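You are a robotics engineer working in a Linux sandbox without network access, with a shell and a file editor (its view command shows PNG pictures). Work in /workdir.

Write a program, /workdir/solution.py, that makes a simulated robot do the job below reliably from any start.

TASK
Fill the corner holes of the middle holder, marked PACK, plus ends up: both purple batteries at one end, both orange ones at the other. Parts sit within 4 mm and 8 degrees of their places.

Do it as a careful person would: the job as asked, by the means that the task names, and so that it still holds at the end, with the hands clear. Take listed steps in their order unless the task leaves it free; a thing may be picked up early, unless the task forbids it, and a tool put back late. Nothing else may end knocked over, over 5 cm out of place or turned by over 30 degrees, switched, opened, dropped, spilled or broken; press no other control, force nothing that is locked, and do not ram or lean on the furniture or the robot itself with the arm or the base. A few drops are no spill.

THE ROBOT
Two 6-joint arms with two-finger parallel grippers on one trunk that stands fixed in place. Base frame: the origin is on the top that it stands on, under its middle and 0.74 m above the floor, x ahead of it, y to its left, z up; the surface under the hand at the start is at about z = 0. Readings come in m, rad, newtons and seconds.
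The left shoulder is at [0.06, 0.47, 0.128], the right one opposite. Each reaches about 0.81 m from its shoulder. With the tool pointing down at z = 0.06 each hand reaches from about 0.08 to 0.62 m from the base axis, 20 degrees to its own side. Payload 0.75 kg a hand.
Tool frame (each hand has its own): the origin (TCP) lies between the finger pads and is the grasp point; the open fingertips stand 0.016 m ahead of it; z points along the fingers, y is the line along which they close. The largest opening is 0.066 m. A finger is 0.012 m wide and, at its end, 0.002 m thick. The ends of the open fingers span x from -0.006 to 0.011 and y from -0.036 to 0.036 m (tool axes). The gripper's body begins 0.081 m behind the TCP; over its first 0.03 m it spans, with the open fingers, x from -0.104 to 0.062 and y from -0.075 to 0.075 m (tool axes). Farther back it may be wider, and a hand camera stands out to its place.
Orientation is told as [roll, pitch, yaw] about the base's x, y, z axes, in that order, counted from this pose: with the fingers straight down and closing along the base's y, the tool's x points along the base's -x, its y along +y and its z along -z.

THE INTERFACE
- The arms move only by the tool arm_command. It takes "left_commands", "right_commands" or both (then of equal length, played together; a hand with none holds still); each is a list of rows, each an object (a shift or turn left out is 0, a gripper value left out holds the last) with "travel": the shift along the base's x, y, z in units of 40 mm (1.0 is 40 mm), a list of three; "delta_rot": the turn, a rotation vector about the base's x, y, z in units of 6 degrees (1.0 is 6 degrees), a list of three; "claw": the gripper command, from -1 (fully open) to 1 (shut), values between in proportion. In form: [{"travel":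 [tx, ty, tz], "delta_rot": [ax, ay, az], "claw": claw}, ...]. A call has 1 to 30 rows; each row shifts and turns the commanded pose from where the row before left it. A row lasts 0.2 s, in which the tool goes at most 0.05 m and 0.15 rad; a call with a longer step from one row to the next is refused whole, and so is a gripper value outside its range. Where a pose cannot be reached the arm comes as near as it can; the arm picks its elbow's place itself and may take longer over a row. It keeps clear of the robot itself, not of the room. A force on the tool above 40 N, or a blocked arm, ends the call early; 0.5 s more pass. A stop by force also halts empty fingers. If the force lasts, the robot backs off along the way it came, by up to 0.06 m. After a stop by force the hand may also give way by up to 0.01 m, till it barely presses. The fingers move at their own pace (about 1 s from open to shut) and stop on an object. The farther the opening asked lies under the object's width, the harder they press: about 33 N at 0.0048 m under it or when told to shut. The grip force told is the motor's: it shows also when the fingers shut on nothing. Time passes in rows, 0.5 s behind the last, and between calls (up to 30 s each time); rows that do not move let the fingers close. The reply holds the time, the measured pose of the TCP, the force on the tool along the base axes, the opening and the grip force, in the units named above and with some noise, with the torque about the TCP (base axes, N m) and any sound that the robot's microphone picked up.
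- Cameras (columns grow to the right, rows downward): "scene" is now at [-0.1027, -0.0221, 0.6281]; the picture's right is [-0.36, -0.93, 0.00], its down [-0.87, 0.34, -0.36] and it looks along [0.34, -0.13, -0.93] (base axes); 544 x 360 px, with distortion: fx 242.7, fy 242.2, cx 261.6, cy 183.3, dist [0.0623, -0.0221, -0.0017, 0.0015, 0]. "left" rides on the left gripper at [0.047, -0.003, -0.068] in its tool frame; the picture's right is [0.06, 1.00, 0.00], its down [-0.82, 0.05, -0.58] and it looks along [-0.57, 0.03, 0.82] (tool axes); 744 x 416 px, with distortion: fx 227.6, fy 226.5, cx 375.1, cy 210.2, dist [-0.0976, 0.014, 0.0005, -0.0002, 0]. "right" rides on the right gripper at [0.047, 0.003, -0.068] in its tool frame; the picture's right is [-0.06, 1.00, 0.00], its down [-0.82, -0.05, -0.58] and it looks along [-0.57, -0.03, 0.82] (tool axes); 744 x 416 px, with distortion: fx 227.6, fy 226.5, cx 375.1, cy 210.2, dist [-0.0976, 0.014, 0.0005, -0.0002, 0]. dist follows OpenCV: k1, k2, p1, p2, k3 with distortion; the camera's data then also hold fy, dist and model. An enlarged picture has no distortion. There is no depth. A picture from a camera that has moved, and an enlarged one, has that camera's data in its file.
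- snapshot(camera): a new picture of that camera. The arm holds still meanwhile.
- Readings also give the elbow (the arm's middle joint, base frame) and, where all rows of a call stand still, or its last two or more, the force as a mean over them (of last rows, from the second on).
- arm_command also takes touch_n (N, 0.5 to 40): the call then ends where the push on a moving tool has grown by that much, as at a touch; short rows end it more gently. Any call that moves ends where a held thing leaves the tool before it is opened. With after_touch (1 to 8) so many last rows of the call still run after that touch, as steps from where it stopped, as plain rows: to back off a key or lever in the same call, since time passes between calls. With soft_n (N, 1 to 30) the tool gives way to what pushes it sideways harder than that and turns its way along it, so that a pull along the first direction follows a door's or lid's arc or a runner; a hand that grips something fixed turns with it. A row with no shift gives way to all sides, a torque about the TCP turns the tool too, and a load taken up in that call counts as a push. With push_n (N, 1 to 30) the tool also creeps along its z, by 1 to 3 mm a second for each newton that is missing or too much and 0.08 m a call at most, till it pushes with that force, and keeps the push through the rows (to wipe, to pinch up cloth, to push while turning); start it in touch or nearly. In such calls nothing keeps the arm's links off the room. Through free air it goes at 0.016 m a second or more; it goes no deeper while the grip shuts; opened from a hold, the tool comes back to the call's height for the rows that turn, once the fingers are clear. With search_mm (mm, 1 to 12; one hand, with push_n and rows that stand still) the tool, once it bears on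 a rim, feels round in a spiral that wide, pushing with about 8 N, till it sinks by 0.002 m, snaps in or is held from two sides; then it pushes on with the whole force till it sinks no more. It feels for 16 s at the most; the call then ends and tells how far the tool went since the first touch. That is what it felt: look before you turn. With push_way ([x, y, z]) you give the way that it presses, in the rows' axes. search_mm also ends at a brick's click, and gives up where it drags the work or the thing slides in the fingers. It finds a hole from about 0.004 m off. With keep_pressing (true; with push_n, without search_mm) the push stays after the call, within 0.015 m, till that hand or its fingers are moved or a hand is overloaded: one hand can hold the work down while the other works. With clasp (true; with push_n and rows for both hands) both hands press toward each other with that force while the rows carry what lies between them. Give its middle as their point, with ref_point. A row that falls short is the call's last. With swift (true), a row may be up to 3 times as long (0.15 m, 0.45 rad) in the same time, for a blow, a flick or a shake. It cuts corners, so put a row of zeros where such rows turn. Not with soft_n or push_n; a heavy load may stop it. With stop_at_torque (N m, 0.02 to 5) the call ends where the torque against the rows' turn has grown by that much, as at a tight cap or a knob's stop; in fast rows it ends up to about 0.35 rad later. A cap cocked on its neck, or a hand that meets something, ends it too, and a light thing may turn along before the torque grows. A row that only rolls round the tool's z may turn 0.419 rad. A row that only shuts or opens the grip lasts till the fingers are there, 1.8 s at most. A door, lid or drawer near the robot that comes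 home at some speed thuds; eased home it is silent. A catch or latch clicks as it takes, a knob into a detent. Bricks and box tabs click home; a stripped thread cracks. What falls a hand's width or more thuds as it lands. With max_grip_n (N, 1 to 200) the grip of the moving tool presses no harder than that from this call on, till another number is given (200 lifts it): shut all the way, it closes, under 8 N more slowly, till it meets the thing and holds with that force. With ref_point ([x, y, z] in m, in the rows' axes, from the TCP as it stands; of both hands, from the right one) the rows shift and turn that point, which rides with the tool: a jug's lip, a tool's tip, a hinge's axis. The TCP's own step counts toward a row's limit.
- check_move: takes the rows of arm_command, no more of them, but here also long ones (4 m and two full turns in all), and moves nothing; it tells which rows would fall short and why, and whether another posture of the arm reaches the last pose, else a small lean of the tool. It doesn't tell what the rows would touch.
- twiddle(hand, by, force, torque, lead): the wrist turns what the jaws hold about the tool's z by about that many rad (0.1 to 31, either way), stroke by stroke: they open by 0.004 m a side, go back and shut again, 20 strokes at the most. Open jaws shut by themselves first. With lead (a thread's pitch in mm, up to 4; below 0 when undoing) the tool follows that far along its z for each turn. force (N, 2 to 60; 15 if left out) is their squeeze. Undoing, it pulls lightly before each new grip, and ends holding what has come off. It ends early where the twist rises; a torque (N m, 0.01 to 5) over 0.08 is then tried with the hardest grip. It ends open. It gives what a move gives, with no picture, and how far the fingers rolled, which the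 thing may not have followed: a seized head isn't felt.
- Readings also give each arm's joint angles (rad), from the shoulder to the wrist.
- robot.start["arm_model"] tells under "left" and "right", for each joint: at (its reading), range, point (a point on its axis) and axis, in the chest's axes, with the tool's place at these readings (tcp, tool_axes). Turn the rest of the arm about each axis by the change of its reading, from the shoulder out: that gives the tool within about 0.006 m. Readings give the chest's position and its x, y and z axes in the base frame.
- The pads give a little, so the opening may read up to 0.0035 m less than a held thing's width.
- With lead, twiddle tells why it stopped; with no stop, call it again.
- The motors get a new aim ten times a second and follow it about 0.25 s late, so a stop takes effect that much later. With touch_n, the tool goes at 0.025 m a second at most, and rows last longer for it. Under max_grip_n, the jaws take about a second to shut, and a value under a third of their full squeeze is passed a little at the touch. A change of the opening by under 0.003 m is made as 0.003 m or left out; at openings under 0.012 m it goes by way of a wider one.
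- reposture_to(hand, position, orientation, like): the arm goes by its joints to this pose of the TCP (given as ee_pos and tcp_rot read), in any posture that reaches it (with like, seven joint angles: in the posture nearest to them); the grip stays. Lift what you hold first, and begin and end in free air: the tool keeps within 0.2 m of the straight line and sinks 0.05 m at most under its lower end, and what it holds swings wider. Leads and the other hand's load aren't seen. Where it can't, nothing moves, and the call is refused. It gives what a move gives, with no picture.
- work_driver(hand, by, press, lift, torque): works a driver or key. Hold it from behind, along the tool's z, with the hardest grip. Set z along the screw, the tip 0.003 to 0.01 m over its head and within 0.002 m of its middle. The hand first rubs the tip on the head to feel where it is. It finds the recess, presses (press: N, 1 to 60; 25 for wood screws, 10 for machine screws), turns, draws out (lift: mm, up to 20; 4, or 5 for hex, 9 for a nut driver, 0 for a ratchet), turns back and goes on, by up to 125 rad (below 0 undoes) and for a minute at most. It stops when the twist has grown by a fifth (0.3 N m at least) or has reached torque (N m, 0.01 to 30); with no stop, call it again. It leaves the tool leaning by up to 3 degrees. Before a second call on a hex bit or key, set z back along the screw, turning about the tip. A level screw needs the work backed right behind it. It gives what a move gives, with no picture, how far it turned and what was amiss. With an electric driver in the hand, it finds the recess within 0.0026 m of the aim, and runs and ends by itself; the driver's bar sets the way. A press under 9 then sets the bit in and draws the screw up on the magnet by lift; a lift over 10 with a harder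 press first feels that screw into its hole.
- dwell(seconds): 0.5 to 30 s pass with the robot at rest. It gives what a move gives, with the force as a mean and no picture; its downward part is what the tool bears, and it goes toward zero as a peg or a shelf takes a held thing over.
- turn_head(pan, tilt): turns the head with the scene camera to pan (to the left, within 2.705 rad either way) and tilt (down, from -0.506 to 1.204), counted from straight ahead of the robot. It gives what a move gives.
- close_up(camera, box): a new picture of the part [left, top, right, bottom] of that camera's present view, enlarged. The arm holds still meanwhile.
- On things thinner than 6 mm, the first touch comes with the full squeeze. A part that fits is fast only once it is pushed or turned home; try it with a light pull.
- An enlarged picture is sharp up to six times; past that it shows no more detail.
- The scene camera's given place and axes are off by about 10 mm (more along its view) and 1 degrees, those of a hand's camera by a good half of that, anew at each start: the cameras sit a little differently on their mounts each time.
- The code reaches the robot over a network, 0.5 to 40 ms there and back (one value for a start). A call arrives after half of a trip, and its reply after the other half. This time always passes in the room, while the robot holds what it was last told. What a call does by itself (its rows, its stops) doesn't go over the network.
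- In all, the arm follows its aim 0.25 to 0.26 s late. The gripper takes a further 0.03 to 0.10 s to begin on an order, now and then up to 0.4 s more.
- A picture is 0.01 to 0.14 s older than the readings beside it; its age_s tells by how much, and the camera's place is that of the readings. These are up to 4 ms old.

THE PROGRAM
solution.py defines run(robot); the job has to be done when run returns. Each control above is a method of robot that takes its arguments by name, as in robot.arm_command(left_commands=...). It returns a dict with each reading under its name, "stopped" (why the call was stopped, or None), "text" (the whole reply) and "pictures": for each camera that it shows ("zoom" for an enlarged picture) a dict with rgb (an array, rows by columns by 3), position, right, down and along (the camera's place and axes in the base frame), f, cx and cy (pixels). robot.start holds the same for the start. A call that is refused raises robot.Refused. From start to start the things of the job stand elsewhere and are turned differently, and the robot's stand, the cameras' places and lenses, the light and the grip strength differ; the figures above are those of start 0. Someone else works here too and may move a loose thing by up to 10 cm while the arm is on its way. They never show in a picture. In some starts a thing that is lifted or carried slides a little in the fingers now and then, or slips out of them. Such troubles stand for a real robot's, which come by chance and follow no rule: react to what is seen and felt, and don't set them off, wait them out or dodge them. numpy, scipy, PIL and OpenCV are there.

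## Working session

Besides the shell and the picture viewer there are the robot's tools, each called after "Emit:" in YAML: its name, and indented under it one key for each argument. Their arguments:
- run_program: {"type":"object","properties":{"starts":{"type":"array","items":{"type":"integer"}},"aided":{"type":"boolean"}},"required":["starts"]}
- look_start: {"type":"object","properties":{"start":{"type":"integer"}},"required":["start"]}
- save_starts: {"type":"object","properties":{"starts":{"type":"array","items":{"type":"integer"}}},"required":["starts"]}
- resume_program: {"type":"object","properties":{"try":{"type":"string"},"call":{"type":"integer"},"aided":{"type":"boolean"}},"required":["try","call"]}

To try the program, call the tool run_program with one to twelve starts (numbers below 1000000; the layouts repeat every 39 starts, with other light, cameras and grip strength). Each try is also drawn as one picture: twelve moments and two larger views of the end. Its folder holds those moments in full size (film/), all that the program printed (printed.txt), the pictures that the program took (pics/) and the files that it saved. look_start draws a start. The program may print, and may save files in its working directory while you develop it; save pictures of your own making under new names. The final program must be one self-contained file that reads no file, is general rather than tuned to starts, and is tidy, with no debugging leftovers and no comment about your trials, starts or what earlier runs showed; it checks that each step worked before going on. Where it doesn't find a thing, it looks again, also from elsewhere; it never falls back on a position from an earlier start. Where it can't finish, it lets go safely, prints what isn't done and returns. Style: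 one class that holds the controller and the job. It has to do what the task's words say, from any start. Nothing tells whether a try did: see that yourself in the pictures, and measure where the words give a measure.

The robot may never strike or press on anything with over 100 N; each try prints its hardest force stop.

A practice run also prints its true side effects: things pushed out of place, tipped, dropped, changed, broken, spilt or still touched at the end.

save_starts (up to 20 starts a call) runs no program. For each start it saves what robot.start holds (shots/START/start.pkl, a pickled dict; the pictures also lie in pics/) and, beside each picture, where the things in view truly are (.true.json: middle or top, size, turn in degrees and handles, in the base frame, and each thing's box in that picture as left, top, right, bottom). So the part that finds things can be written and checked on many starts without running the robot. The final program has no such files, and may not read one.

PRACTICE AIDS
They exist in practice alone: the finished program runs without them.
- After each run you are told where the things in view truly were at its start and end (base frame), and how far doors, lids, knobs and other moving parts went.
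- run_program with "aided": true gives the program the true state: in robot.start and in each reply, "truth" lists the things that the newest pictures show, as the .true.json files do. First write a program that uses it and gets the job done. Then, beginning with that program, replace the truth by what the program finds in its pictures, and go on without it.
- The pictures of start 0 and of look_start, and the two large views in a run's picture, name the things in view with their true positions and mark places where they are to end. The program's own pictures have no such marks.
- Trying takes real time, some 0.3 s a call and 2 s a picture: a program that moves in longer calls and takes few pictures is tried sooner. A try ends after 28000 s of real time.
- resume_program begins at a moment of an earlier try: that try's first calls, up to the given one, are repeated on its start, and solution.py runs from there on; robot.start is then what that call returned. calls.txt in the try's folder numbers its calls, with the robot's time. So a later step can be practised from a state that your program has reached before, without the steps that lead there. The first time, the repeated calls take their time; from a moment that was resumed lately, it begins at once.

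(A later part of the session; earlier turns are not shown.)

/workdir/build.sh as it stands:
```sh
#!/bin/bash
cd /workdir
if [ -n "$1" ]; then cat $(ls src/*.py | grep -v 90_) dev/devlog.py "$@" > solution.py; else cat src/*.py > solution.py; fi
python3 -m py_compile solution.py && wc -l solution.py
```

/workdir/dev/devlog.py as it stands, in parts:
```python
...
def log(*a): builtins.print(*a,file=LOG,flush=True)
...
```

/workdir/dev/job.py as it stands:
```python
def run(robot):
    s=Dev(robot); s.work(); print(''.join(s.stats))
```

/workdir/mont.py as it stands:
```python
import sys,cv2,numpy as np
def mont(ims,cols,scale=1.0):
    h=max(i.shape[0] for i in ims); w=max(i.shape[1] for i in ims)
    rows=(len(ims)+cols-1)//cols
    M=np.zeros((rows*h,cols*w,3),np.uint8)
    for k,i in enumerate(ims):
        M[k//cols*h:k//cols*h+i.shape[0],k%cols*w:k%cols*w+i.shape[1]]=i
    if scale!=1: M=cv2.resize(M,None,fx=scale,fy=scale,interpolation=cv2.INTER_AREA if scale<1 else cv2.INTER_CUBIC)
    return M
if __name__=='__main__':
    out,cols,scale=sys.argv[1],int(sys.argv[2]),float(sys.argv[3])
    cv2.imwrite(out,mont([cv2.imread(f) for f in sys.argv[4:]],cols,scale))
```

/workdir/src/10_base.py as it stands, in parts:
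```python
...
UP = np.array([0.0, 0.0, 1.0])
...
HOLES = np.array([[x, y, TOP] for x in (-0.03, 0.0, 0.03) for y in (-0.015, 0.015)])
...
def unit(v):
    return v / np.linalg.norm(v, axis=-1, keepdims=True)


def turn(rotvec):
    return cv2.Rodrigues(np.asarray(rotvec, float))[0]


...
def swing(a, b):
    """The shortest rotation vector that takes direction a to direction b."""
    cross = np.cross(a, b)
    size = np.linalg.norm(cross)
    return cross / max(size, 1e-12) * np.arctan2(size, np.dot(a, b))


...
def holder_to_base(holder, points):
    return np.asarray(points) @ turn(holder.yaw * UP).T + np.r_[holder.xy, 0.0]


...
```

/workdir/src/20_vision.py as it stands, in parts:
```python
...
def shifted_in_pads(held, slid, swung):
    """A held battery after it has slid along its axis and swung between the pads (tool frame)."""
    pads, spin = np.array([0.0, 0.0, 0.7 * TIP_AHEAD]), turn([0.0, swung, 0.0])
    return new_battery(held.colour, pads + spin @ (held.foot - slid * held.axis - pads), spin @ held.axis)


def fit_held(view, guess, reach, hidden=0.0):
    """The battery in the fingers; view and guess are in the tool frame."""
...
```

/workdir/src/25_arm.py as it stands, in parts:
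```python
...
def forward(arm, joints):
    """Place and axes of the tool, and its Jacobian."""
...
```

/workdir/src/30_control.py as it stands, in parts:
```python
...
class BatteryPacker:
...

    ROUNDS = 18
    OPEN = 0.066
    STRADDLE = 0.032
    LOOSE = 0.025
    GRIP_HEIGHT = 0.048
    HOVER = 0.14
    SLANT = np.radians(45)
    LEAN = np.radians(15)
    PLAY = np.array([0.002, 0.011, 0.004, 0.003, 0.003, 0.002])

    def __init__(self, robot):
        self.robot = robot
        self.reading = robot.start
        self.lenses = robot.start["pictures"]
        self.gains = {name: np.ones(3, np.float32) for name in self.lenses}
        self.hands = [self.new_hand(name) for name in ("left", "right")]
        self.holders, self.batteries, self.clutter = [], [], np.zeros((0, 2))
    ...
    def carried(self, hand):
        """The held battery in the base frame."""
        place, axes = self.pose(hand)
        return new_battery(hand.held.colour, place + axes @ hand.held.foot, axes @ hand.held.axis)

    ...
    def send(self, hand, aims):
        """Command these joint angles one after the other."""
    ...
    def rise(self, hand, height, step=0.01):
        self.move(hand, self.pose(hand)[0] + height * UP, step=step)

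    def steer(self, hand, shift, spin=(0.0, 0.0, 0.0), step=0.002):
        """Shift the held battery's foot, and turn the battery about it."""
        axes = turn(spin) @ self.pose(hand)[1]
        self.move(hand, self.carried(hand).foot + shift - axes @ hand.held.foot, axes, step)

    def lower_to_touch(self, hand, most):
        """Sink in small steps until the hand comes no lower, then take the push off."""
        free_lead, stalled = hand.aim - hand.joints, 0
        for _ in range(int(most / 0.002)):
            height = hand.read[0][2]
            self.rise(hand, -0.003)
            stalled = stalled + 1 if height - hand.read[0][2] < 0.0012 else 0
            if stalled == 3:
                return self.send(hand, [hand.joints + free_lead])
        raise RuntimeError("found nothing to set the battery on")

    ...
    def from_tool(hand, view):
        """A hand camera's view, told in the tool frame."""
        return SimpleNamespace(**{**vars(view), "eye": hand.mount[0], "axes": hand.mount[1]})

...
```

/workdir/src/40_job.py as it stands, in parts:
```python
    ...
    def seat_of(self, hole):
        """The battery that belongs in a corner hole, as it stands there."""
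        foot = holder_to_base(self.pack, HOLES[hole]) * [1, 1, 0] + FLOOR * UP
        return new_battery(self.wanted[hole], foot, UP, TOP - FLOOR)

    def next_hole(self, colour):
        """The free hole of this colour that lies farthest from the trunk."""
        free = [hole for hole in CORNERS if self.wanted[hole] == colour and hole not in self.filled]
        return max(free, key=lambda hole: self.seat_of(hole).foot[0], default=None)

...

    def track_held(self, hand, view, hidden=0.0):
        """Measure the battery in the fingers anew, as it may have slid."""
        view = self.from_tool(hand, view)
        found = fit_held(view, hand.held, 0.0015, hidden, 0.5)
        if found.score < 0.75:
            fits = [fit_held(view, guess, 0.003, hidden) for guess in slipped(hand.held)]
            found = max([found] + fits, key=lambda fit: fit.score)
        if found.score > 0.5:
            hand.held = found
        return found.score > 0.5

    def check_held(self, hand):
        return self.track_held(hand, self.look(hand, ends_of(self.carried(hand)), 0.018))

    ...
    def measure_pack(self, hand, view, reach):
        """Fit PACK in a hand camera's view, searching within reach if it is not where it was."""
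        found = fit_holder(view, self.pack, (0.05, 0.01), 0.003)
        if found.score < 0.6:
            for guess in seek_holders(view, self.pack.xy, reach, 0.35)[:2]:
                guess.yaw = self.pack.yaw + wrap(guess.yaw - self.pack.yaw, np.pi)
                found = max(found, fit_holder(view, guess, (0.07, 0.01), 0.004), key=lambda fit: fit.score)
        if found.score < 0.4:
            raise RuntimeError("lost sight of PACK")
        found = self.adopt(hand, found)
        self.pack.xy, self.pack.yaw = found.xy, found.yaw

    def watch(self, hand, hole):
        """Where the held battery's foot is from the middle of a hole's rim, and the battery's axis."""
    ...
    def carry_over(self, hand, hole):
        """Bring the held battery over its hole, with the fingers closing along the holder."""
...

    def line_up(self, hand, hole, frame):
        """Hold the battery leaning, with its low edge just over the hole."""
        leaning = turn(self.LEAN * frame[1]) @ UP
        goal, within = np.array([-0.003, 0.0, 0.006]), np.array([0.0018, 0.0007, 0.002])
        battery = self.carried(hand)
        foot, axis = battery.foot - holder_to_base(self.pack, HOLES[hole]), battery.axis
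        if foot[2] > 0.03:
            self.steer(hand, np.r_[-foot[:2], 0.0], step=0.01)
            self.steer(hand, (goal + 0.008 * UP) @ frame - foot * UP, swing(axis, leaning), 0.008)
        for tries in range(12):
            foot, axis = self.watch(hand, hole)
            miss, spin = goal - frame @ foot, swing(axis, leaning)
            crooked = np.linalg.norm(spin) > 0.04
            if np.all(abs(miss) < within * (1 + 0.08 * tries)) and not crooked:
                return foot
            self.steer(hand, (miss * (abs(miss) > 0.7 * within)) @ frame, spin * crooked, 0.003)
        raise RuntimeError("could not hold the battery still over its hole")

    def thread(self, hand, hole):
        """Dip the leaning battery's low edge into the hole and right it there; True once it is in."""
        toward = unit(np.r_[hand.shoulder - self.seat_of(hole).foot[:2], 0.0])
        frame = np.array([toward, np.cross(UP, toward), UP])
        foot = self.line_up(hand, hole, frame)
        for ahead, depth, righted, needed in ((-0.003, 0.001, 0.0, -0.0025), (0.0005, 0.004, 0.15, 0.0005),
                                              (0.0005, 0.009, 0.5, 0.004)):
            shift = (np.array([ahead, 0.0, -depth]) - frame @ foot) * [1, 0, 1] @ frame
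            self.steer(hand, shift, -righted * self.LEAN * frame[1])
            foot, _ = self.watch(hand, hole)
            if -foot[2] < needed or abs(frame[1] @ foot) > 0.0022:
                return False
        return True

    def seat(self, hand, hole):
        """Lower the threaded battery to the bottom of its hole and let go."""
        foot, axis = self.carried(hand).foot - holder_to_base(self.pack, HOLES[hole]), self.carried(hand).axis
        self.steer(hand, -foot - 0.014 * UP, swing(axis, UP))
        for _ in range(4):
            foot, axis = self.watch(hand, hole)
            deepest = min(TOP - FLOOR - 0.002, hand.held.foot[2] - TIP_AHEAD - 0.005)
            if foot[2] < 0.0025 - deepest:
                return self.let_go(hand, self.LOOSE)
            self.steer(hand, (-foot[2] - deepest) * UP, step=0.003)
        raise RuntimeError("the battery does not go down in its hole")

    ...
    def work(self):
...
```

View /tmp/m.png

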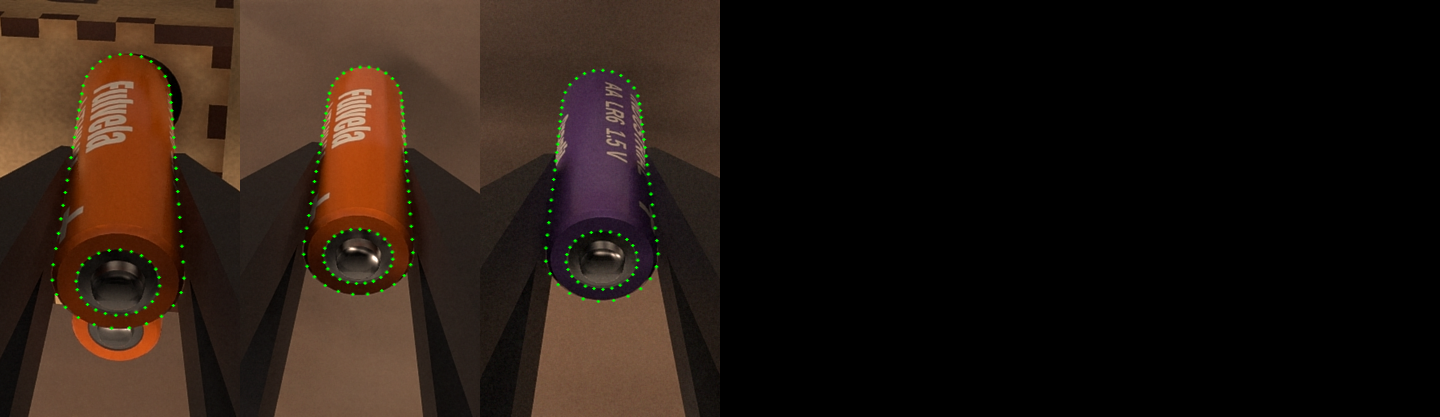

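```bash
cd /workdir && python3 - <<'E'
s=open('src/40_job.py').read()
a=s.index('    def track_held('); b=s.index('    def check_held(')
s=s[:a]+'''    def track_held(self, hand, view, hidden=0.0):
        """Measure the battery in the fingers anew, as it may have slid."""
        view = self.from_tool(hand, view)
        found = fit_held(view, hand.held, 0.002, hidden)
        if found.score < 0.65:
            fits = [fit_held(view, shifted_in_pads(hand.held, slid, swung), 0.003, hidden)
                    for slid in (0.0, -0.004, 0.004, 0.008, 0.012) for swung in np.radians([0, -8, 8, -17, 17])]
            found = fit_held(view, max([found] + fits, key=lambda fit: fit.score), 0.001, hidden)
        if found.score > 0.45:
            hand.held = found
        return found.score > 0.45

'''+s[b:]
s=s.replace('''        if found.score < 0.6:
            for guess in seek_holders''','''        if found.score < 0.5:
            for guess in seek_holders''')
a=s.index('    def line_up('); b=s.index('    def seat(')
s=s[:a]+'''    def line_up(self, hand, hole, frame):
        """Hold the battery leaning, with its low edge just over the hole."""
        leaning = turn(self.LEAN * frame[1]) @ UP
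        goal, within = np.array([-0.0015, 0.0, 0.0055]), np.array([0.001, 0.0007, 0.0025])
        battery = self.carried(hand)
        foot, axis = battery.foot - holder_to_base(self.pack, HOLES[hole]), battery.axis
        if foot[2] > 0.03:
            self.steer(hand, np.r_[-foot[:2], 0.0], step=0.01)
            self.steer(hand, (goal + 0.008 * UP) @ frame - foot * UP, swing(axis, leaning), 0.008)
        for tries in range(12):
            foot, axis = self.watch(hand, hole)
            miss, spin = goal - frame @ foot, swing(axis, leaning)
            crooked = np.linalg.norm(spin) > 0.05
            if crooked or abs(miss[2]) > within[2] or abs(miss).max() > 0.005:
                self.steer(hand, miss @ frame, spin * crooked, 0.003)
            elif np.any(abs(miss) > within * (1 + 0.08 * tries)):
                self.nudge(hand, (miss * (abs(miss) > 0.7 * within)) @ frame)
            else:
                return foot
        raise RuntimeError("could not hold the battery still over its hole")

    def thread(self, hand, hole):
        """Dip the leaning battery's low edge into the hole and twist it to and fro till it slips in."""
        toward = unit(np.r_[hand.shoulder - self.seat_of(hole).foot[:2], 0.0])
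        frame = np.array([toward, np.cross(UP, toward), UP])
        foot = self.line_up(hand, hole, frame)
        self.steer(hand, (-0.002 - foot[2]) * UP)
        for _ in range(5):
            foot, _ = self.watch(hand, hole)
            ahead, aside, height = frame @ foot
            if height < -0.0025:
                return True
            if ahead > 0.0015 or ahead < -0.006 or abs(aside) > 0.003:
                return False
            self.nudge(hand, np.array([-ahead, -aside * (abs(aside) > 0.0006), 0.0]) @ frame, self.TWIST)
            foot, _ = self.watch(hand, hole)
            if foot[2] < -0.0025:
                return True
            self.steer(hand, -0.0015 * UP)
        return False

'''+s[b:]
open('src/40_job.py','w').write(s)
s=open('src/30_control.py').read()
s=s.replace('''    def lower_to_touch(''','''    def nudge(self, hand, shift, twist=0.0):
        """Shift the held battery's foot sideways by the wrist alone, which has little friction."""
        place, axes, jacobian = forward(hand.arm, hand.joints)
        at_foot = jacobian[:3] + np.cross(jacobian[3:].T, axes @ hand.held.foot).T
        change = np.zeros(6)
        change[3:5] = np.linalg.lstsq(at_foot[:2, 3:5], shift[:2], rcond=0.1)[0]
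        slack = np.where(abs(change) > 0.001, np.sign(change) * self.PLAY, hand.slack)
        change, hand.slack = change + slack - hand.slack, slack
        rolls = twist * np.array([1, -1, 1, -1, 0] if twist else [0])
        self.send(hand, [hand.aim + change * min(1.0, (k + 1) / 2 if twist else 1.0) + np.r_[np.zeros(5), roll]
                         for k, roll in enumerate(rolls)])

    def lower_to_touch(''')
s=s.replace('''    PLAY = np''','''    TWIST = np.radians(10)
    PLAY = np''')
open('src/30_control.py','w').write(s)
E
cat > dev/x1.py <<'E'
class X(Dev):
    def insert(s,hand):
        hole=s.next_hole(hand.held.colour); out=[]
        for lean,tw in [(15,10),(20,10),(12,10),(15,0)]*2:
            s.LEAN,s.TWIST=np.radians(lean),np.radians(tw); log('== variant',lean,tw)
            s.carry_over(hand,hole); s.watch(hand,hole); h0=s.pack.xy.copy(); n0=s.n
            r=s.thread(hand,hole); n1=s.n; h1=s.pack.xy.copy()
            if r:
                foot, axis = s.carried(hand).foot - holder_to_base(s.pack, HOLES[hole]), s.carried(hand).axis
                s.steer(hand, -foot - 0.014 * UP, swing(axis, UP)); s.watch(hand,hole)
            out.append(f'{lean}/{tw}:{"+" if r else "-"}{n1-n0} {np.linalg.norm(h1-h0)*1e3:.0f},{np.linalg.norm(s.pack.xy-h0)*1e3:.0f}')
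            s.rise(hand,0.03,0.004)
        print(' | '.join(out)); raise SystemError
def run(robot):
    try: X(robot).work()
    except SystemError: pass
E
./build.sh dev/x1.py
```

```text
1460 solution.py
```

Emit:
run_program:
  starts: [1,2]
  aided: true

```text
start 1: the program ran to its end; ended at 167 s after 202 calls; force stops 0; side effects: pack cell1 is still touched; picture: runs/016_start1/film.png
truly, at the start (base frame, m): purple battery middle [0.111, 0.032, 0.056], turned -70.0 degrees; purple battery middle [0.167, -0.052, 0.025], turned 3.0 degrees; orange battery middle [-0.003, 0.125, 0.025], turned 59.0 degrees; orange battery middle [0.243, 0.128, 0.025], turned 77.0 degrees; pack holder middle [0.11, 0.05, 0.015], turned -90.0 degrees; lithium rack middle [0.11, 0.31, 0.015], turned -90.0 degrees; small stock bin middle [0.5, 0.33, 0.035], turned -93.0 degrees; alkaline rack middle [0.11, -0.21, 0.015], turned -90.0 degrees; small stock bin middle [0.5, 0.47, 0.035], turned -88.0 degrees
truly, at the end (base frame, m): purple battery middle [0.129, 0.044, 0.067], turned -62.0 degrees; purple battery middle [0.167, -0.052, 0.025], turned 3.0 degrees; orange battery middle [-0.003, 0.125, 0.025], turned 59.0 degrees; orange battery middle [0.243, 0.128, 0.025], turned 77.0 degrees; pack holder middle [0.11, 0.074, 0.015], turned -85.0 degrees; alkaline rack middle [0.11, -0.21, 0.015], turned -90.0 degrees; lithium rack middle [0.11, 0.31, 0.015], turned -90.0 degrees
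15/10:+4 3,2 | 20/10:+5 3,4 | 12/10:+4 3,2 | 15/0:+11 2,2 | 15/10:+4 3,3 | 20/10:+4 4,4 | 12/10:+8 4,2 | 15/0:+9 2,1

start 2: the program ran to its end; ended at 164 s after 194 calls; force stops 0; side effects: pack cell1 is still touched; picture: runs/016_start2/film.png
truly, at the start (base frame, m): purple battery middle [0.111, -0.068, 0.056], turned -70.0 degrees; purple battery middle [0.211, -0.139, 0.025], turned -169.0 degrees; orange battery middle [0.219, -0.086, 0.025], turned -1.0 degrees; orange battery middle [0.205, 0.045, 0.025], turned 176.0 degrees; small stock bin middle [0.5, 0.23, 0.035], turned -93.0 degrees; pack holder middle [0.11, -0.05, 0.015], turned -90.0 degrees; lithium rack middle [0.11, 0.21, 0.015], turned -90.0 degrees; alkaline rack middle [0.11, -0.31, 0.015], turned -90.0 degrees; small stock bin middle [0.5, 0.37, 0.035], turned -88.0 degrees
truly, at the end (base frame, m): purple battery middle [0.123, -0.098, 0.066], turned -78.0 degrees; purple battery middle [0.211, -0.139, 0.025], turned -169.0 degrees; orange battery middle [0.205, 0.045, 0.025], turned 176.0 degrees; pack holder middle [0.111, -0.067, 0.015], turned -97.0 degrees; alkaline rack middle [0.11, -0.31, 0.015], turned -90.0 degrees; small stock bin middle [0.5, 0.37, 0.035], turned -88.0 degrees; lithium rack middle [0.11, 0.21, 0.015], turned -90.0 degrees; small stock bin middle [0.5, 0.23, 0.035], turned -93.0 degrees
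15/10:+4 3,2 | 20/10:+8 2,3 | 12/10:+4 3,4 | 15/0:+9 1,3 | 15/10:+6 3,4 | 20/10:+6 4,3 | 12/10:+4 3,2 | 15/0:+5 2,3
```

```bash
cd /workdir && grep -E "variant|line_up|thread|insert" runs/016_start2/log.txt | sed -E 's/held \[[^]]*\] [-0-9.]* //' | cut -c1-150 | head -64
```

```text
== variant 15 10
    insert #6 foot [-3.8  4.9 52.8] ax [ 0.2 -0.1] H [119.2 -60.1] 88.9 1.00 0.77 F [-8.2 -0.2  0.7]
    line_up #7 foot [-0.  -1.9 17.2] ax [14.9 -0.1] H [119.8 -60.6] 88.9 0.95 0.80 F [-7.1  0.1  0.3]
    line_up #8 foot [-0.4  0.4  5.1] ax [14.7 -0.2] H [120.  -60.6] 88.8 0.93 0.77 F [-1.3 -0.1  2.5]
    thread #9 foot [-0.2  0.4 -2.3] ax [14.9 -0.6] H [120.8 -60.5] 89.2 0.91 0.80 F [-0.4 -0.2  2.6]
    thread #10 foot [-1.   0.7 -5.1] ax [14.5 -0.8] H [121.2 -62.3] 88.7 0.91 0.79 F [-0.9  0.7  1. ]
  thread True
    insert #11 foot [ -0.6  -0.6 -15.5] ax [0.1 0.7] H [119.7 -62.1] 88.3 0.87 0.66 F [ 6.   0.5 -0.2]
== variant 20 10
    insert #12 foot [ 0.6  1.7 48.6] ax [0.1 0.4] H [119.  -61.9] 88.1 1.00 0.78 F [-2.7  0.3 -3.4]
    line_up #13 foot [-4.1 -0.3 22.1] ax [20.3 -1.1] H [120.3 -62.4] 88.0 0.97 0.80 F [-6.7 -0.5 -0.3]
    line_up #14 foot [-1.1 -1.8  3.6] ax [20.2 -0.5] H [120.1 -62.4] 88.0 0.92 0.82 F [-0.7 -0.   2.9]
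    line_up #15 foot [-0.8 -0.5  2.9] ax [20.2 -0.7] H [120.2 -62.5] 88.0 0.93 0.82 F [-0.2  0.6  2.1]
    line_up #16 foot [-0.3  1.1  5.1] ax [19.8 -0.9] H [120.6 -62.2] 87.9 0.94 0.84 F [-0.4 -0.5 -4.4]
    line_up #17 foot [-3.8  0.5  7.1] ax [20.6 -0.8] H [120.4 -62.1] 87.9 0.95 0.88 F [-2.   0.4 -2.9]
    line_up #18 foot [-1.   0.6  6.2] ax [19.9 -0.6] H [120.3 -62.4] 88.0 0.94 0.88 F [-1.3  0.6 -3.8]
    thread #19 foot [-0.6  0.3 -2.3] ax [20.  -1.3] H [120.7 -62.1] 88.1 0.89 0.78 F [-1.1 -0.2  4. ]
    thread #20 foot [-0.9  0.7 -3.9] ax [19.5 -1.7] H [120.1 -63.9] 87.2 0.90 0.77 F [ 0.6 -1.   0.5]
  thread True
    insert #21 foot [ -0.1   0.  -17.8] ax [-0.2  0.1] H [118.4 -65. ] 86.7 0.86 0.69 F [ 6.5  0.  -0.9]
== variant 12 10
    insert #22 foot [ 0.4  0.  49.1] ax [0.2 1.3] H [118.  -64.3] 86.7 1.00 0.73 F [-3.6  1.1 -3.1]
    line_up #23 foot [-1.8 -1.9 19. ] ax [12.2 -0.4] H [118.6 -64.8] 86.6 0.95 0.80 F [-7.4  0.5 -1.7]
    line_up #24 foot [-2.4 -0.2  5.2] ax [12.3 -0.6] H [118.7 -64.6] 86.6 0.94 0.80 F [-0.6 -0.4  2.2]
    thread #25 foot [-1.9  0.1  0.2] ax [12.6 -0.6] H [118.8 -63.5] 86.7 0.93 0.82 F [ 0.3 -0.6  8.9]
    thread #26 foot [-0.9  0.7 -4.9] ax [11.5 -1.2] H [119.2 -67.4] 85.9 0.90 0.80 F [-0.2 -0.2  1.9]
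  thread True
    insert #27 foot [ -0.7   0.1 -16.7] ax [ 0.2 -0.1] H [118.6 -67.7] 85.7 0.86 0.73 F [ 5.5 -0.8 -0.5]
== variant 15 0
    insert #28 foot [ 1.1  1.2 48.3] ax [0.2 0.7] H [118.7 -66.2] 86.0 1.00 0.76 F [-3.7  0.2 -2.4]
    line_up #29 foot [-4.7 -0.3 21.2] ax [15.1 -0.4] H [119.3 -67. ] 85.9 0.96 0.82 F [-6.7  1.  -0.4]
    line_up #30 foot [-1.1 -1.3  4.3] ax [15.2 -0.3] H [119.3 -67.1] 85.9 0.92 0.85 F [-0.4 -1.3  3.2]
    line_up #31 foot [-0.5 -1.4  3.4] ax [15.2 -0.3] H [119.3 -67. ] 85.9 0.92 0.82 F [-1.  -0.9  2.2]
    line_up #32 foot [-0.7  1.5  3.1] ax [15.3 -1. ] H [119.5 -66.9] 85.9 0.93 0.80 F [-0.2  0.8  2.3]
    line_up #33 foot [-1.4 -0.9  2.5] ax [15.5 -0.5] H [119.4 -66.9] 85.9 0.93 0.85 F [-0.4 -0.8  2.6]
    line_up #34 foot [-1.1 -0.4  5.3] ax [15.5 -0.5] H [119.6 -66.8] 85.9 0.93 0.80 F [-0.1 -0.3 -4.7]
    thread #35 foot [-2.1  0.   0.3] ax [15.8 -0.3] H [119.6 -66. ] 85.9 0.92 0.82 F [-1.  -1.9  4.4]
    thread #36 foot [ 0.1  0.3 -0.9] ax [15.4 -1. ] H [119.6 -66. ] 86.0 0.91 0.79 F [-0.5  0.4  2.1]
    thread #37 foot [-0.4 -0.2 -3.1] ax [15.3 -0.6] H [119.3 -66.8] 85.8 0.90 0.81 F [-1.9 -0.1  3. ]
  thread True
    insert #38 foot [ -0.6   0.5 -17.3] ax [-0.4 -0.6] H [119.4 -69.3] 85.5 0.87 0.69 F [ 6.2 -0.3 -0.7]
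== variant 15 10
    insert #39 foot [-0.7 -0.5 49.8] ax [-0.1  0.7] H [119.2 -68.7] 85.8 1.00 0.79 F [-2.7  0.3 -3.6]
    line_up #40 foot [-3.1  0.4 20.1] ax [15.  -0.9] H [120.  -69.3] 85.7 0.96 0.85 F [-6.5 -0.3 -0.2]
    line_up #41 foot [-0.1 -0.2  4. ] ax [15.  -0.5] H [120.  -69.1] 85.7 0.93 0.85 F [-0.1 -0.   2.3]
    line_up #42 foot [-1.8 -0.9  4.4] ax [15.3 -0.4] H [120.1 -69.2] 85.7 0.93 0.80 F [-0.9  0.5  2.9]
    line_up #43 foot [-1.9 -0.4  3.7] ax [15.5 -0.5] H [120.2 -69.1] 85.7 0.93 0.79 F [-1.4  0.1  2.6]
    thread #44 foot [-1.8  0.   0.2] ax [15.6 -0.5] H [120.  -68.2] 85.7 0.92 0.82 F [-0.4 -0.6  6.7]
    thread #45 foot [-0.7  0.3 -4.1] ax [14.7 -1.1] H [120.5 -70.9] 84.9 0.90 0.79 F [-0.   0.7  0.7]
  thread True
    insert #46 foot [ -0.3  -0.  -16.2] ax [0.  0.2] H [119.7 -72.2] 84.6 0.86 0.71 F [ 5.3 -0.8 -0.5]
== variant 20 10
    insert #47 foot [-0.1 -1.7 50. ] ax [-0.1  1. ] H [119.6 -71.9] 84.9 1.00 0.70 F [ 0.3  0.2 -4.7]
    line_up #48 foot [-3.2  0.4 19.6] ax [19.7 -1. ] H [120.6 -71.9] 84.8 0.96 0.81 F [-6.   0.8 -0.1]
    line_up #49 foot [-0.9 -1.5  4.9] ax [19.8 -0.5] H [120.7 -72.1] 84.8 0.93 0.81 F [-1.3  0.2  3.9]
    line_up #50 foot [-0.1 -0.8  3.9] ax [19.8 -0.7] H [120.9 -72.3] 84.8 0.92 0.83 F [-1.4 -0.3  2.7]
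    line_up #51 foot [-1.4  0.   4. ] ax [20.1 -0.9] H [120.9 -72.3] 84.7 0.93 0.78 F [ 0.3 -0.3  1.5]
    thread #52 foot [-2.   0.3 -0.4] ax [20.1 -1. ] H [121.1 -71.9] 84.8 0.92 0.84 F [0.2 0.5 4.1]
    thread #53 foot [-0.8  0.5 -3.4] ax [19.4 -2.1] H [122.5 -75.1] 83.5 0.90 0.78 F [-0.6 -0.4  1.2]
  thread True
    insert #54 foot [ -0.7   0.  -17.6] ax [0.4 0.8] H [120.6 -74.4] 83.4 0.86 0.73 F [ 6.8 -0.5 -1.1]
== variant 12 10
    insert #55 foot [-2.8 -1.9 51.4] ax [0.7 1.3] H [120.6 -74.3] 83.5 1.00 0.70 F [ 0.5  1.2 -4.5]
    line_up #56 foot [-1.   0.  16.2] ax [11.9 -0.4] H [121.5 -74.8] 83.4 0.95 0.80 F [-6.3  0.4 -0.6]
```

```bash
cd /workdir && sed -i 's/LEAN = np.radians(15)/LEAN = np.radians(14)/' src/30_control.py && sed -i 's/np.array(\[-ahead, -aside \* (abs(aside) > 0.0006), 0.0\])/np.array([max(-0.0005 - ahead, 0.0), -aside * (abs(aside) > 0.0006), 0.0])/' src/40_job.py
./build.sh dev/job.py
```

```text
1446 solution.py
```

Emit:
run_program:
  starts: [0,5,6,10]
  aided: true

```text
start 0: the program ran to its end; ended at 944 s after 1001 calls; force stops 0; side effects: none; picture: runs/017_start0/film.png
truly, at the start (base frame, m): purple battery middle [0.111, 0.032, 0.056], turned -70.0 degrees; purple battery middle [0.169, -0.264, 0.007], turned -119.0 degrees; orange battery middle [0.228, 0.146, 0.025], turned 41.0 degrees; orange battery middle [0.005, 0.11, 0.025], turned 47.0 degrees; small stock bin middle [0.5, 0.33, 0.035], turned -93.0 degrees; alkaline rack middle [0.131, -0.196, 0.015], turned -120.0 degrees; lithium rack middle [0.11, 0.31, 0.015], turned -90.0 degrees; small stock bin middle [0.5, 0.47, 0.035], turned -88.0 degrees; pack holder middle [0.11, 0.05, 0.015], turned -90.0 degrees
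truly, at the end (base frame, m): purple battery middle [0.098, -0.012, 0.028], turned -68.0 degrees; purple battery middle [0.36, -0.089, 0.025], turned -124.0 degrees; orange battery middle [0.099, 0.049, 0.028], turned 42.0 degrees; orange battery middle [0.068, 0.05, 0.028], turned 12.0 degrees; small stock bin middle [0.5, 0.47, 0.035], turned -88.0 degrees; small stock bin middle [0.5, 0.33, 0.035], turned -93.0 degrees; lithium rack middle [0.11, 0.31, 0.015], turned -90.0 degrees; alkaline rack middle [0.131, -0.196, 0.015], turned -120.0 degrees
Setback: lost sight of PACK
Setback: lost sight of PACK
Setback: lost sight of PACK
Setback: lost sight of PACK
Setback: lost sight of PACK
Setback: lost sight of PACK
Setback: lost sight of PACK
Setback: lost sight of PACK
Setback: lost sight of PACK
Setback: lost sight of PACK
Setback: lost sight of PACK
Setback: lost sight of PACK
Setback: lost sight of PACK
Setback: lost sight of PACK
Not done: no battery is seated in the corner holes for: purple
+++D!D+!D+!D!D!D+!D+!D+!D+!D+!D+!D+!D+!D+!D

start 5: the program ran to its end; ended at 220 s after 249 calls; force stops 0; side effects: none; picture: runs/017_start5/film.png
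truly, at the start (base frame, m): purple battery middle [0.111, -0.068, 0.056], turned -70.0 degrees; purple battery middle [0.031, -0.143, 0.025], turned -96.0 degrees; orange battery middle [0.122, 0.313, 0.025], turned 141.0 degrees; orange battery middle [0.211, 0.277, 0.028], turned -174.0 degrees; lithium rack middle [0.229, 0.225, 0.015], turned -52.0 degrees; small stock bin middle [0.5, 0.37, 0.035], turned -88.0 degrees; small stock bin middle [0.5, 0.23, 0.035], turned -93.0 degrees; alkaline rack middle [0.11, -0.31, 0.015], turned -90.0 degrees
truly, at the end (base frame, m): purple battery middle [0.119, -0.078, 0.028], turned -98.0 degrees; purple battery middle [0.088, -0.078, 0.028], turned -96.0 degrees; orange battery middle [0.088, -0.019, 0.028], turned 138.0 degrees; orange battery middle [0.118, -0.018, 0.028], turned -115.0 degrees; small stock bin middle [0.5, 0.37, 0.035], turned -88.0 degrees; lithium rack middle [0.229, 0.225, 0.015], turned -52.0 degrees; alkaline rack middle [0.11, -0.31, 0.015], turned -90.0 degrees; small stock bin middle [0.5, 0.23, 0.035], turned -93.0 degrees
Setback: lost sight of PACK
Done: all four corner holes of PACK hold their batteries, plus ends up.
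!D++++

start 6: the program ran to its end; ended at 218 s after 239 calls; force stops 0; side effects: none; picture: runs/017_start6/film.png
truly, at the start (base frame, m): purple battery middle [0.111, -0.068, 0.056], turned -70.0 degrees; purple battery middle [0.006, -0.145, 0.025], turned 55.0 degrees; orange battery middle [0.031, 0.158, 0.025], turned -132.0 degrees; orange battery middle [0.025, -0.083, 0.025], turned 13.0 degrees; small stock bin middle [0.5, 0.37, 0.035], turned -88.0 degrees; alkaline rack middle [0.11, -0.31, 0.015], turned -90.0 degrees; small stock bin middle [0.5, 0.23, 0.035], turned -93.0 degrees
truly, at the end (base frame, m): purple battery middle [0.127, -0.08, 0.028], turned -65.0 degrees; purple battery middle [0.097, -0.082, 0.028], turned 58.0 degrees; orange battery middle [0.123, -0.02, 0.028], turned -132.0 degrees; orange battery middle [0.093, -0.022, 0.028], turned 80.0 degrees; small stock bin middle [0.5, 0.37, 0.035], turned -88.0 degrees; alkaline rack middle [0.11, -0.31, 0.015], turned -90.0 degrees; small stock bin middle [0.5, 0.23, 0.035], turned -93.0 degrees; lithium rack middle [0.11, 0.21, 0.015], turned -90.0 degrees
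Setback: there is no room for the hand round the orange battery
Setback: there is no room for the hand round the orange battery
Done: all four corner holes of PACK hold their batteries, plus ends up.
+++!!+

start 10: the program ran to its end; ended at 701 s after 797 calls; force stops 0; side effects: none; picture: runs/017_start10/film.png
truly, at the start (base frame, m): purple battery middle [0.111, -0.068, 0.056], turned -70.0 degrees; purple battery middle [0.248, -0.064, 0.025], turned 3.0 degrees; orange battery middle [0.167, 0.128, 0.025], turned -79.0 degrees; orange battery middle [0.159, 0.09, 0.025], turned 176.0 degrees; small stock bin middle [0.5, 0.23, 0.035], turned -93.0 degrees; pack holder middle [0.11, -0.05, 0.015], turned -90.0 degrees; lithium rack middle [0.11, 0.21, 0.015], turned -90.0 degrees; alkaline rack middle [0.11, -0.31, 0.015], turned -90.0 degrees; small stock bin middle [0.5, 0.37, 0.035], turned -88.0 degrees
truly, at the end (base frame, m): purple battery middle [0.122, -0.079, 0.028], turned -67.0 degrees; purple battery middle [0.276, -0.089, 0.025], turned 116.0 degrees; orange battery middle [0.121, -0.02, 0.028], turned -146.0 degrees; orange battery middle [0.276, 0.074, 0.025], turned 55.0 degrees; small stock bin middle [0.5, 0.37, 0.035], turned -88.0 degrees; alkaline rack middle [0.11, -0.31, 0.015], turned -90.0 degrees; small stock bin middle [0.5, 0.23, 0.035], turned -93.0 degrees; lithium rack middle [0.11, 0.21, 0.015], turned -90.0 degrees
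Setback: lost sight of PACK
Setback: found no way to PACK
Setback: found no way to PACK
Setback: lost sight of PACK
Setback: lost sight of PACK
Setback: found no way to PACK
Setback: lost sight of PACK
Setback: found no way to PACK
Setback: lost sight of PACK
Setback: found no way to PACK
Setback: lost sight of PACK
Setback: found no way to PACK
Setback: lost sight of PACK
Setback: found no way to PACK
Setback: lost sight of PACK
Setback: found no way to PACK
Not done: no battery is seated in the corner holes for: purple, orange
+!D+!D!D!D!D!D!D!D!D!D!D!D!D!D!D!D
```

```bash
cd /workdir && ls runs | tail -5 && for s in 0 5 10; do echo "--- $s"; grep -B3 -m3 SETBACK runs/017_start$s/log.txt | sed -E 's/held \[[^]]*\] [-0-9.]* //' | cut -c1-190; done; echo; grep -B2 SETBACK runs/017_start6/log.txt | cut -c1-250
```

```text
016_start2
017_start0
017_start10
017_start5
017_start6
--- 0
    line_up #58 foot [-1.2 -0.9  7.1] ax [13.7 -0.3] H [112.2  48.8] 92.9 0.46 0.86 F [1.6 0.5 0.2]
    line_up #59 foot [-1.1  0.1  6.5] ax [13.6 -0.6] H [112.3  49.1] 92.9 0.49 0.87 F [ 1.7  0.  -0.3]
    thread #60 foot [-1.6  0.3  0.1] ax [13.7 -0.4] H [112.   49.3] 92.9 0.46 0.84 F [0.5 0.5 1.9]
SETBACK lost sight of PACK #61 ['attempt', 'one_round', 'bring', 'insert', 'thread', 'thread', 'watch', 'watch', 'measure_pack']
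--
    thread #71 foot [-1.9  0.2  0.2] ax [14.  -0.7] H [111.6  47.1] 93.5 0.46 0.84 F [0.7 0.2 5.1]
    thread #72 foot [-0.7 -0.  -3.7] ax [13.2 -1. ] H [111.2  44.6] 94.0 0.44 0.77 F [ 0.3  0.2 -0.2]
  thread True
SETBACK lost sight of PACK #73 ['attempt', 'one_round', 'bring', 'insert', 'seat', 'watch', 'watch', 'measure_pack']
--
    thread #84 foot [-0.7 -0.1 -1.5] ax [13.9 -0.2] H [109.9  44.3] 93.5 0.43 0.76 F [-1.5 -0.5  2.4]
    thread #85 foot [-0.6 -0.6 -3.8] ax [13.7 -0.1] H [109.6  43.5] 93.5 0.40 0.78 F [-1.3  1.   1.3]
  thread True
SETBACK lost sight of PACK #86 ['attempt', 'one_round', 'bring', 'insert', 'seat', 'watch', 'watch', 'measure_pack']
--- 5
  sight #3 pSh [119.5 -68.5  28.2] 0.88 in tool [ 1.2 -1.  51.1] lean [ 1.2  2.6 -0. ] dz -25.1
  sight #4 pSh [119.2 -69.1  28.2] 0.73 in tool [ 0.5  0.5 22.9] lean [ 1.3  2.4 -0. ] dz -25.3
  held #5 True [ 0.2  0.1 47.6] [ 0.2 -0.1] 0.9 0.0126
SETBACK lost sight of PACK #6 ['attempt', 'one_round', 'bring', 'insert', 'carry_over', 'measure_pack']
--- 10
  sight #16 pS [254.5 -67.8  25.2] 1.00 in tool [ 0.4  0.5 49.8] lean [2.1 0.6 0. ] dz 1.3
  sight #17 pS [254.8 -68.   25.2] 0.96 in tool [-0.7 -1.  24.8] lean [2.1 0.6 0. ] dz 1.5
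  held #18 True [-0.4 -0.  48.5] [-0.4  0.2] 0.91 0.013
SETBACK lost sight of PACK #19 ['attempt', 'one_round', 'bring', 'insert', 'carry_over', 'measure_pack']
--
  sight #38 oS [165.3  89.1  25.2] 0.97 in tool [ 0.4 -0.  50.2] lean [-0.5  3.   0. ] dz 0.2
  sight #39 oS [165.   89.3  25.2] 0.93 in tool [-0.  -0.6 23.2] lean [-0.4  2.9  0. ] dz 0.1
  held #40 True [-0.1 -0.4 47.7] [-0.2  0.7] 0.85 0.013
SETBACK found no way to PACK #41 ['attempt', 'one_round', 'bring', 'insert', 'carry_over']
--
  sight #46 oS [303.1  76.   25.2] 0.93 in tool [-0.3  1.8 52. ] lean [-1.3  2.9  0. ] dz 0.1
  sight #47 oS [303.3  76.1  25.2] 0.95 in tool [-1.2 -0.1 23.7] lean [-1.2  2.7  0. ] dz 0.2
  held #48 True [-0.4 -0.2 48.3] [-0.4  0.5] 0.88 0.013
SETBACK found no way to PACK #49 ['attempt', 'one_round', 'bring', 'insert', 'carry_over']

  found #43 oS [ 21.8 -77.7  25.2] 0.88 lean [-1.2 -2.2 -0. ] dz -2.1 ['pSh [134.3 -83.1  28.2] 0.78', 'oSh [130.1 -22.5  28.2] 0.92', 'pL [106.4 -79.6  37.1] 0.66']
  grip None
SETBACK there is no room for the hand round the orange battery #44 ['attempt', 'one_round', 'bring', 'take']
--
  found #46 oS [ 13.7 -77.4  25.2] 0.93 lean [-1.1  2.7  0. ] dz -2.6 ['pSh [134.4 -83.1  28.2] 0.78', 'pL [ 96.  -79.5  37.1] 0.61', 'oSh [110.9 -22.3  28.2] 0.90']
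  grip None
SETBACK there is no room for the hand round the orange battery #47 ['attempt', 'one_round', 'bring', 'take']
```

```bash
cd /workdir && python3 mont.py /tmp/m.png 2 0.9 runs/017_start0/dbg_061.jpg runs/017_start0/dbg_073.jpg runs/017_start5/dbg_001.jpg runs/017_start5/dbg_006.jpg runs/017_start10/dbg_019.jpg runs/017_start6/dbg_043.jpg; head -8 runs/017_start5/log.txt | cut -c1-300; grep -E "survey" runs/017_start10/log.txt | head -4 | cut -c1-260;  grep -E "survey" runs/017_start6/log.txt | cut -c1-260
```

```text
== t 20 survey #0 [([129.5, -304.5], 90), ([248.0, 243.0], 126), ([128.0, -40.5], 90)] ['pS [  46.5 -135.6   25.2] 1.00', 'pS [128.2 -59.6  55.3] 0.79', 'oS [231.1 298.8  25.2] 0.97', 'oS [137.9 332.5  25.2] 0.94'] 228 set()
inspect right pS [128.2 -59.6  55.3] 0.79
  found #1 pSh [117.9 -67.2  28.2] 0.86 lean [2.7 4.2 0. ] dz -23.1 ['pS [  46.5 -135.6   25.2] 1.00', 'oS [231.1 298.8  25.2] 0.97', 'oS [137.9 332.5  25.2] 0.94']
  grip (0, 0, 0.0, 0.032, 5)
  sight #2 pSh [119.5 -68.4  28.2] 0.88 in tool [-2.1 -0.2 66.5] lean [ 1.3  3.1 -0. ] dz -25.1
  sight #3 pSh [119.5 -68.5  28.2] 0.88 in tool [ 1.2 -1.  51.1] lean [ 1.2  2.6 -0. ] dz -25.1
  sight #4 pSh [119.2 -69.1  28.2] 0.73 in tool [ 0.5  0.5 22.9] lean [ 1.3  2.4 -0. ] dz -25.3
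  held #5 True [ 0.2  0.1 47.6] [ 0.2 -0.1] 0.9 0.0126
== t 23 survey #0 [([92.0, 214.5], 90), ([81.5, -294.0], 90), ([87.5, -42.0], 90)] ['pS [219.5 -57.   25.2] 0.97', 'pS [ 88.  -60.6  55.3] 0.72', 'oS [145.9 133.   25.2] 0.96', 'oS [137.8  95.2  25.2] 0.98'] 194 set()
== t 62 survey #13 [([92.0, 214.5], 90), ([81.5, -294.0], 90), ([84.5, -42.0], 84)] ['pS [220.4 -56.9  25.2] 0.96', 'pSh [ 98.3 -72.4  28.2] 0.74', 'oS [145.8 133.   25.2] 0.96', 'oS [137.8  95.2  25.2] 0.98'] 193 {0}
== t 100 survey #21 [([92.0, 214.5], 90), ([81.5, -294.0], 90), ([84.5, -42.0], 84)] ['pS [245.1 -67.5  25.2] 0.97', 'pSh [ 98.4 -72.5  28.2] 0.75', 'oS [145.8 133.   25.2] 0.96', 'oS [137.8  95.2  25.2] 0.98'] 193 {0}
== t 143 survey #35 [([92.0, 214.5], 90), ([81.5, -294.0], 90), ([83.0, -40.5], 90)] ['pS [245.1 -67.4  25.2] 0.97', 'pSh [ 97.5 -71.3  28.2] 0.77', 'oS [137.8  95.2  25.2] 0.97', 'oSh [ 98.7 -12.2  28.2] 0.94'] 193 {0, 4}
== t 20 survey #0 [([113.0, 210.0], 90), ([117.5, -313.5], 90), ([116.0, -51.0], 90)] ['pS [115.7 -69.4  55.3] 0.69', 'pS [  10.8 -147.2   25.2] 0.97', 'oS [ 35.1 156.2  25.2] 0.94', 'oS [ 30.8 -85.1  25.2] 0.82'] 141 set()
== t 58 survey #14 [([113.0, 210.0], 90), ([117.5, -313.5], 90), ([117.5, -52.5], 90)] ['pS [  10.9 -147.3   25.2] 0.97', 'pSh [132.7 -82.3  28.2] 0.80', 'oS [ 35.  156.2  25.2] 0.95', 'oS [ 30.6 -85.   25.2] 0.89'] 141 {0}
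== t 97 survey #28 [([113.0, 210.0], 90), ([117.5, -313.5], 90), ([117.5, -54.0], 90)] ['pSh [134.2 -82.9  28.2] 0.74', 'pSh [103.8 -83.5  28.2] 0.76', 'oS [ 35.1 156.4  25.2] 0.95', 'oS [ 30.6 -85.1  25.2] 0.90'] 141 {0, 1}
== t 138 survey #42 [([113.0, 210.0], 90), ([117.5, -313.5], 90), ([116.0, -52.5], 90)] ['pSh [134.3 -83.1  28.2] 0.78', 'pSh [103.9 -83.6  28.2] 0.77', 'oSh [130.1 -22.5  28.2] 0.92', 'oS [ 30.4 -85.   25.2] 0.90'] 141 {0, 1, 4}
== t 152 survey #45 [([113.0, 210.0], 90), ([117.5, -313.5], 90), ([116.0, -52.5], 90)] ['pSh [134.4 -83.1  28.2] 0.78', 'pSh [103.9 -83.6  28.2] 0.77', 'oS [ 30.5 -85.   25.2] 0.90', 'oSh [130.7 -23.4  28.2] 0.91'] 141 {0, 1, 4}
== t 166 survey #48 [([113.0, 210.0], 90), ([117.5, -313.5], 90), ([116.0, -52.5], 90)] ['pSh [134.4 -83.1  28.2] 0.78', 'pSh [103.1 -83.7  28.2] 0.76', 'oSh [130.5 -23.3  28.2] 0.89', 'oS [ 30.6 -85.   25.2] 0.89'] 141 {0, 1, 4}
== t 217 survey #67 [([113.0, 210.0], 90), ([117.5, -313.5], 90), ([114.5, -52.5], 96)] ['pSh [133.1 -82.1  28.2] 0.77', 'pSh [102.9 -83.5  28.2] 0.80', 'oSh [128.1 -21.4  28.2] 0.92', 'oSh [ 97.9 -23.7  28.2] 0.91'] 142 {0, 1, 4, 5}
```

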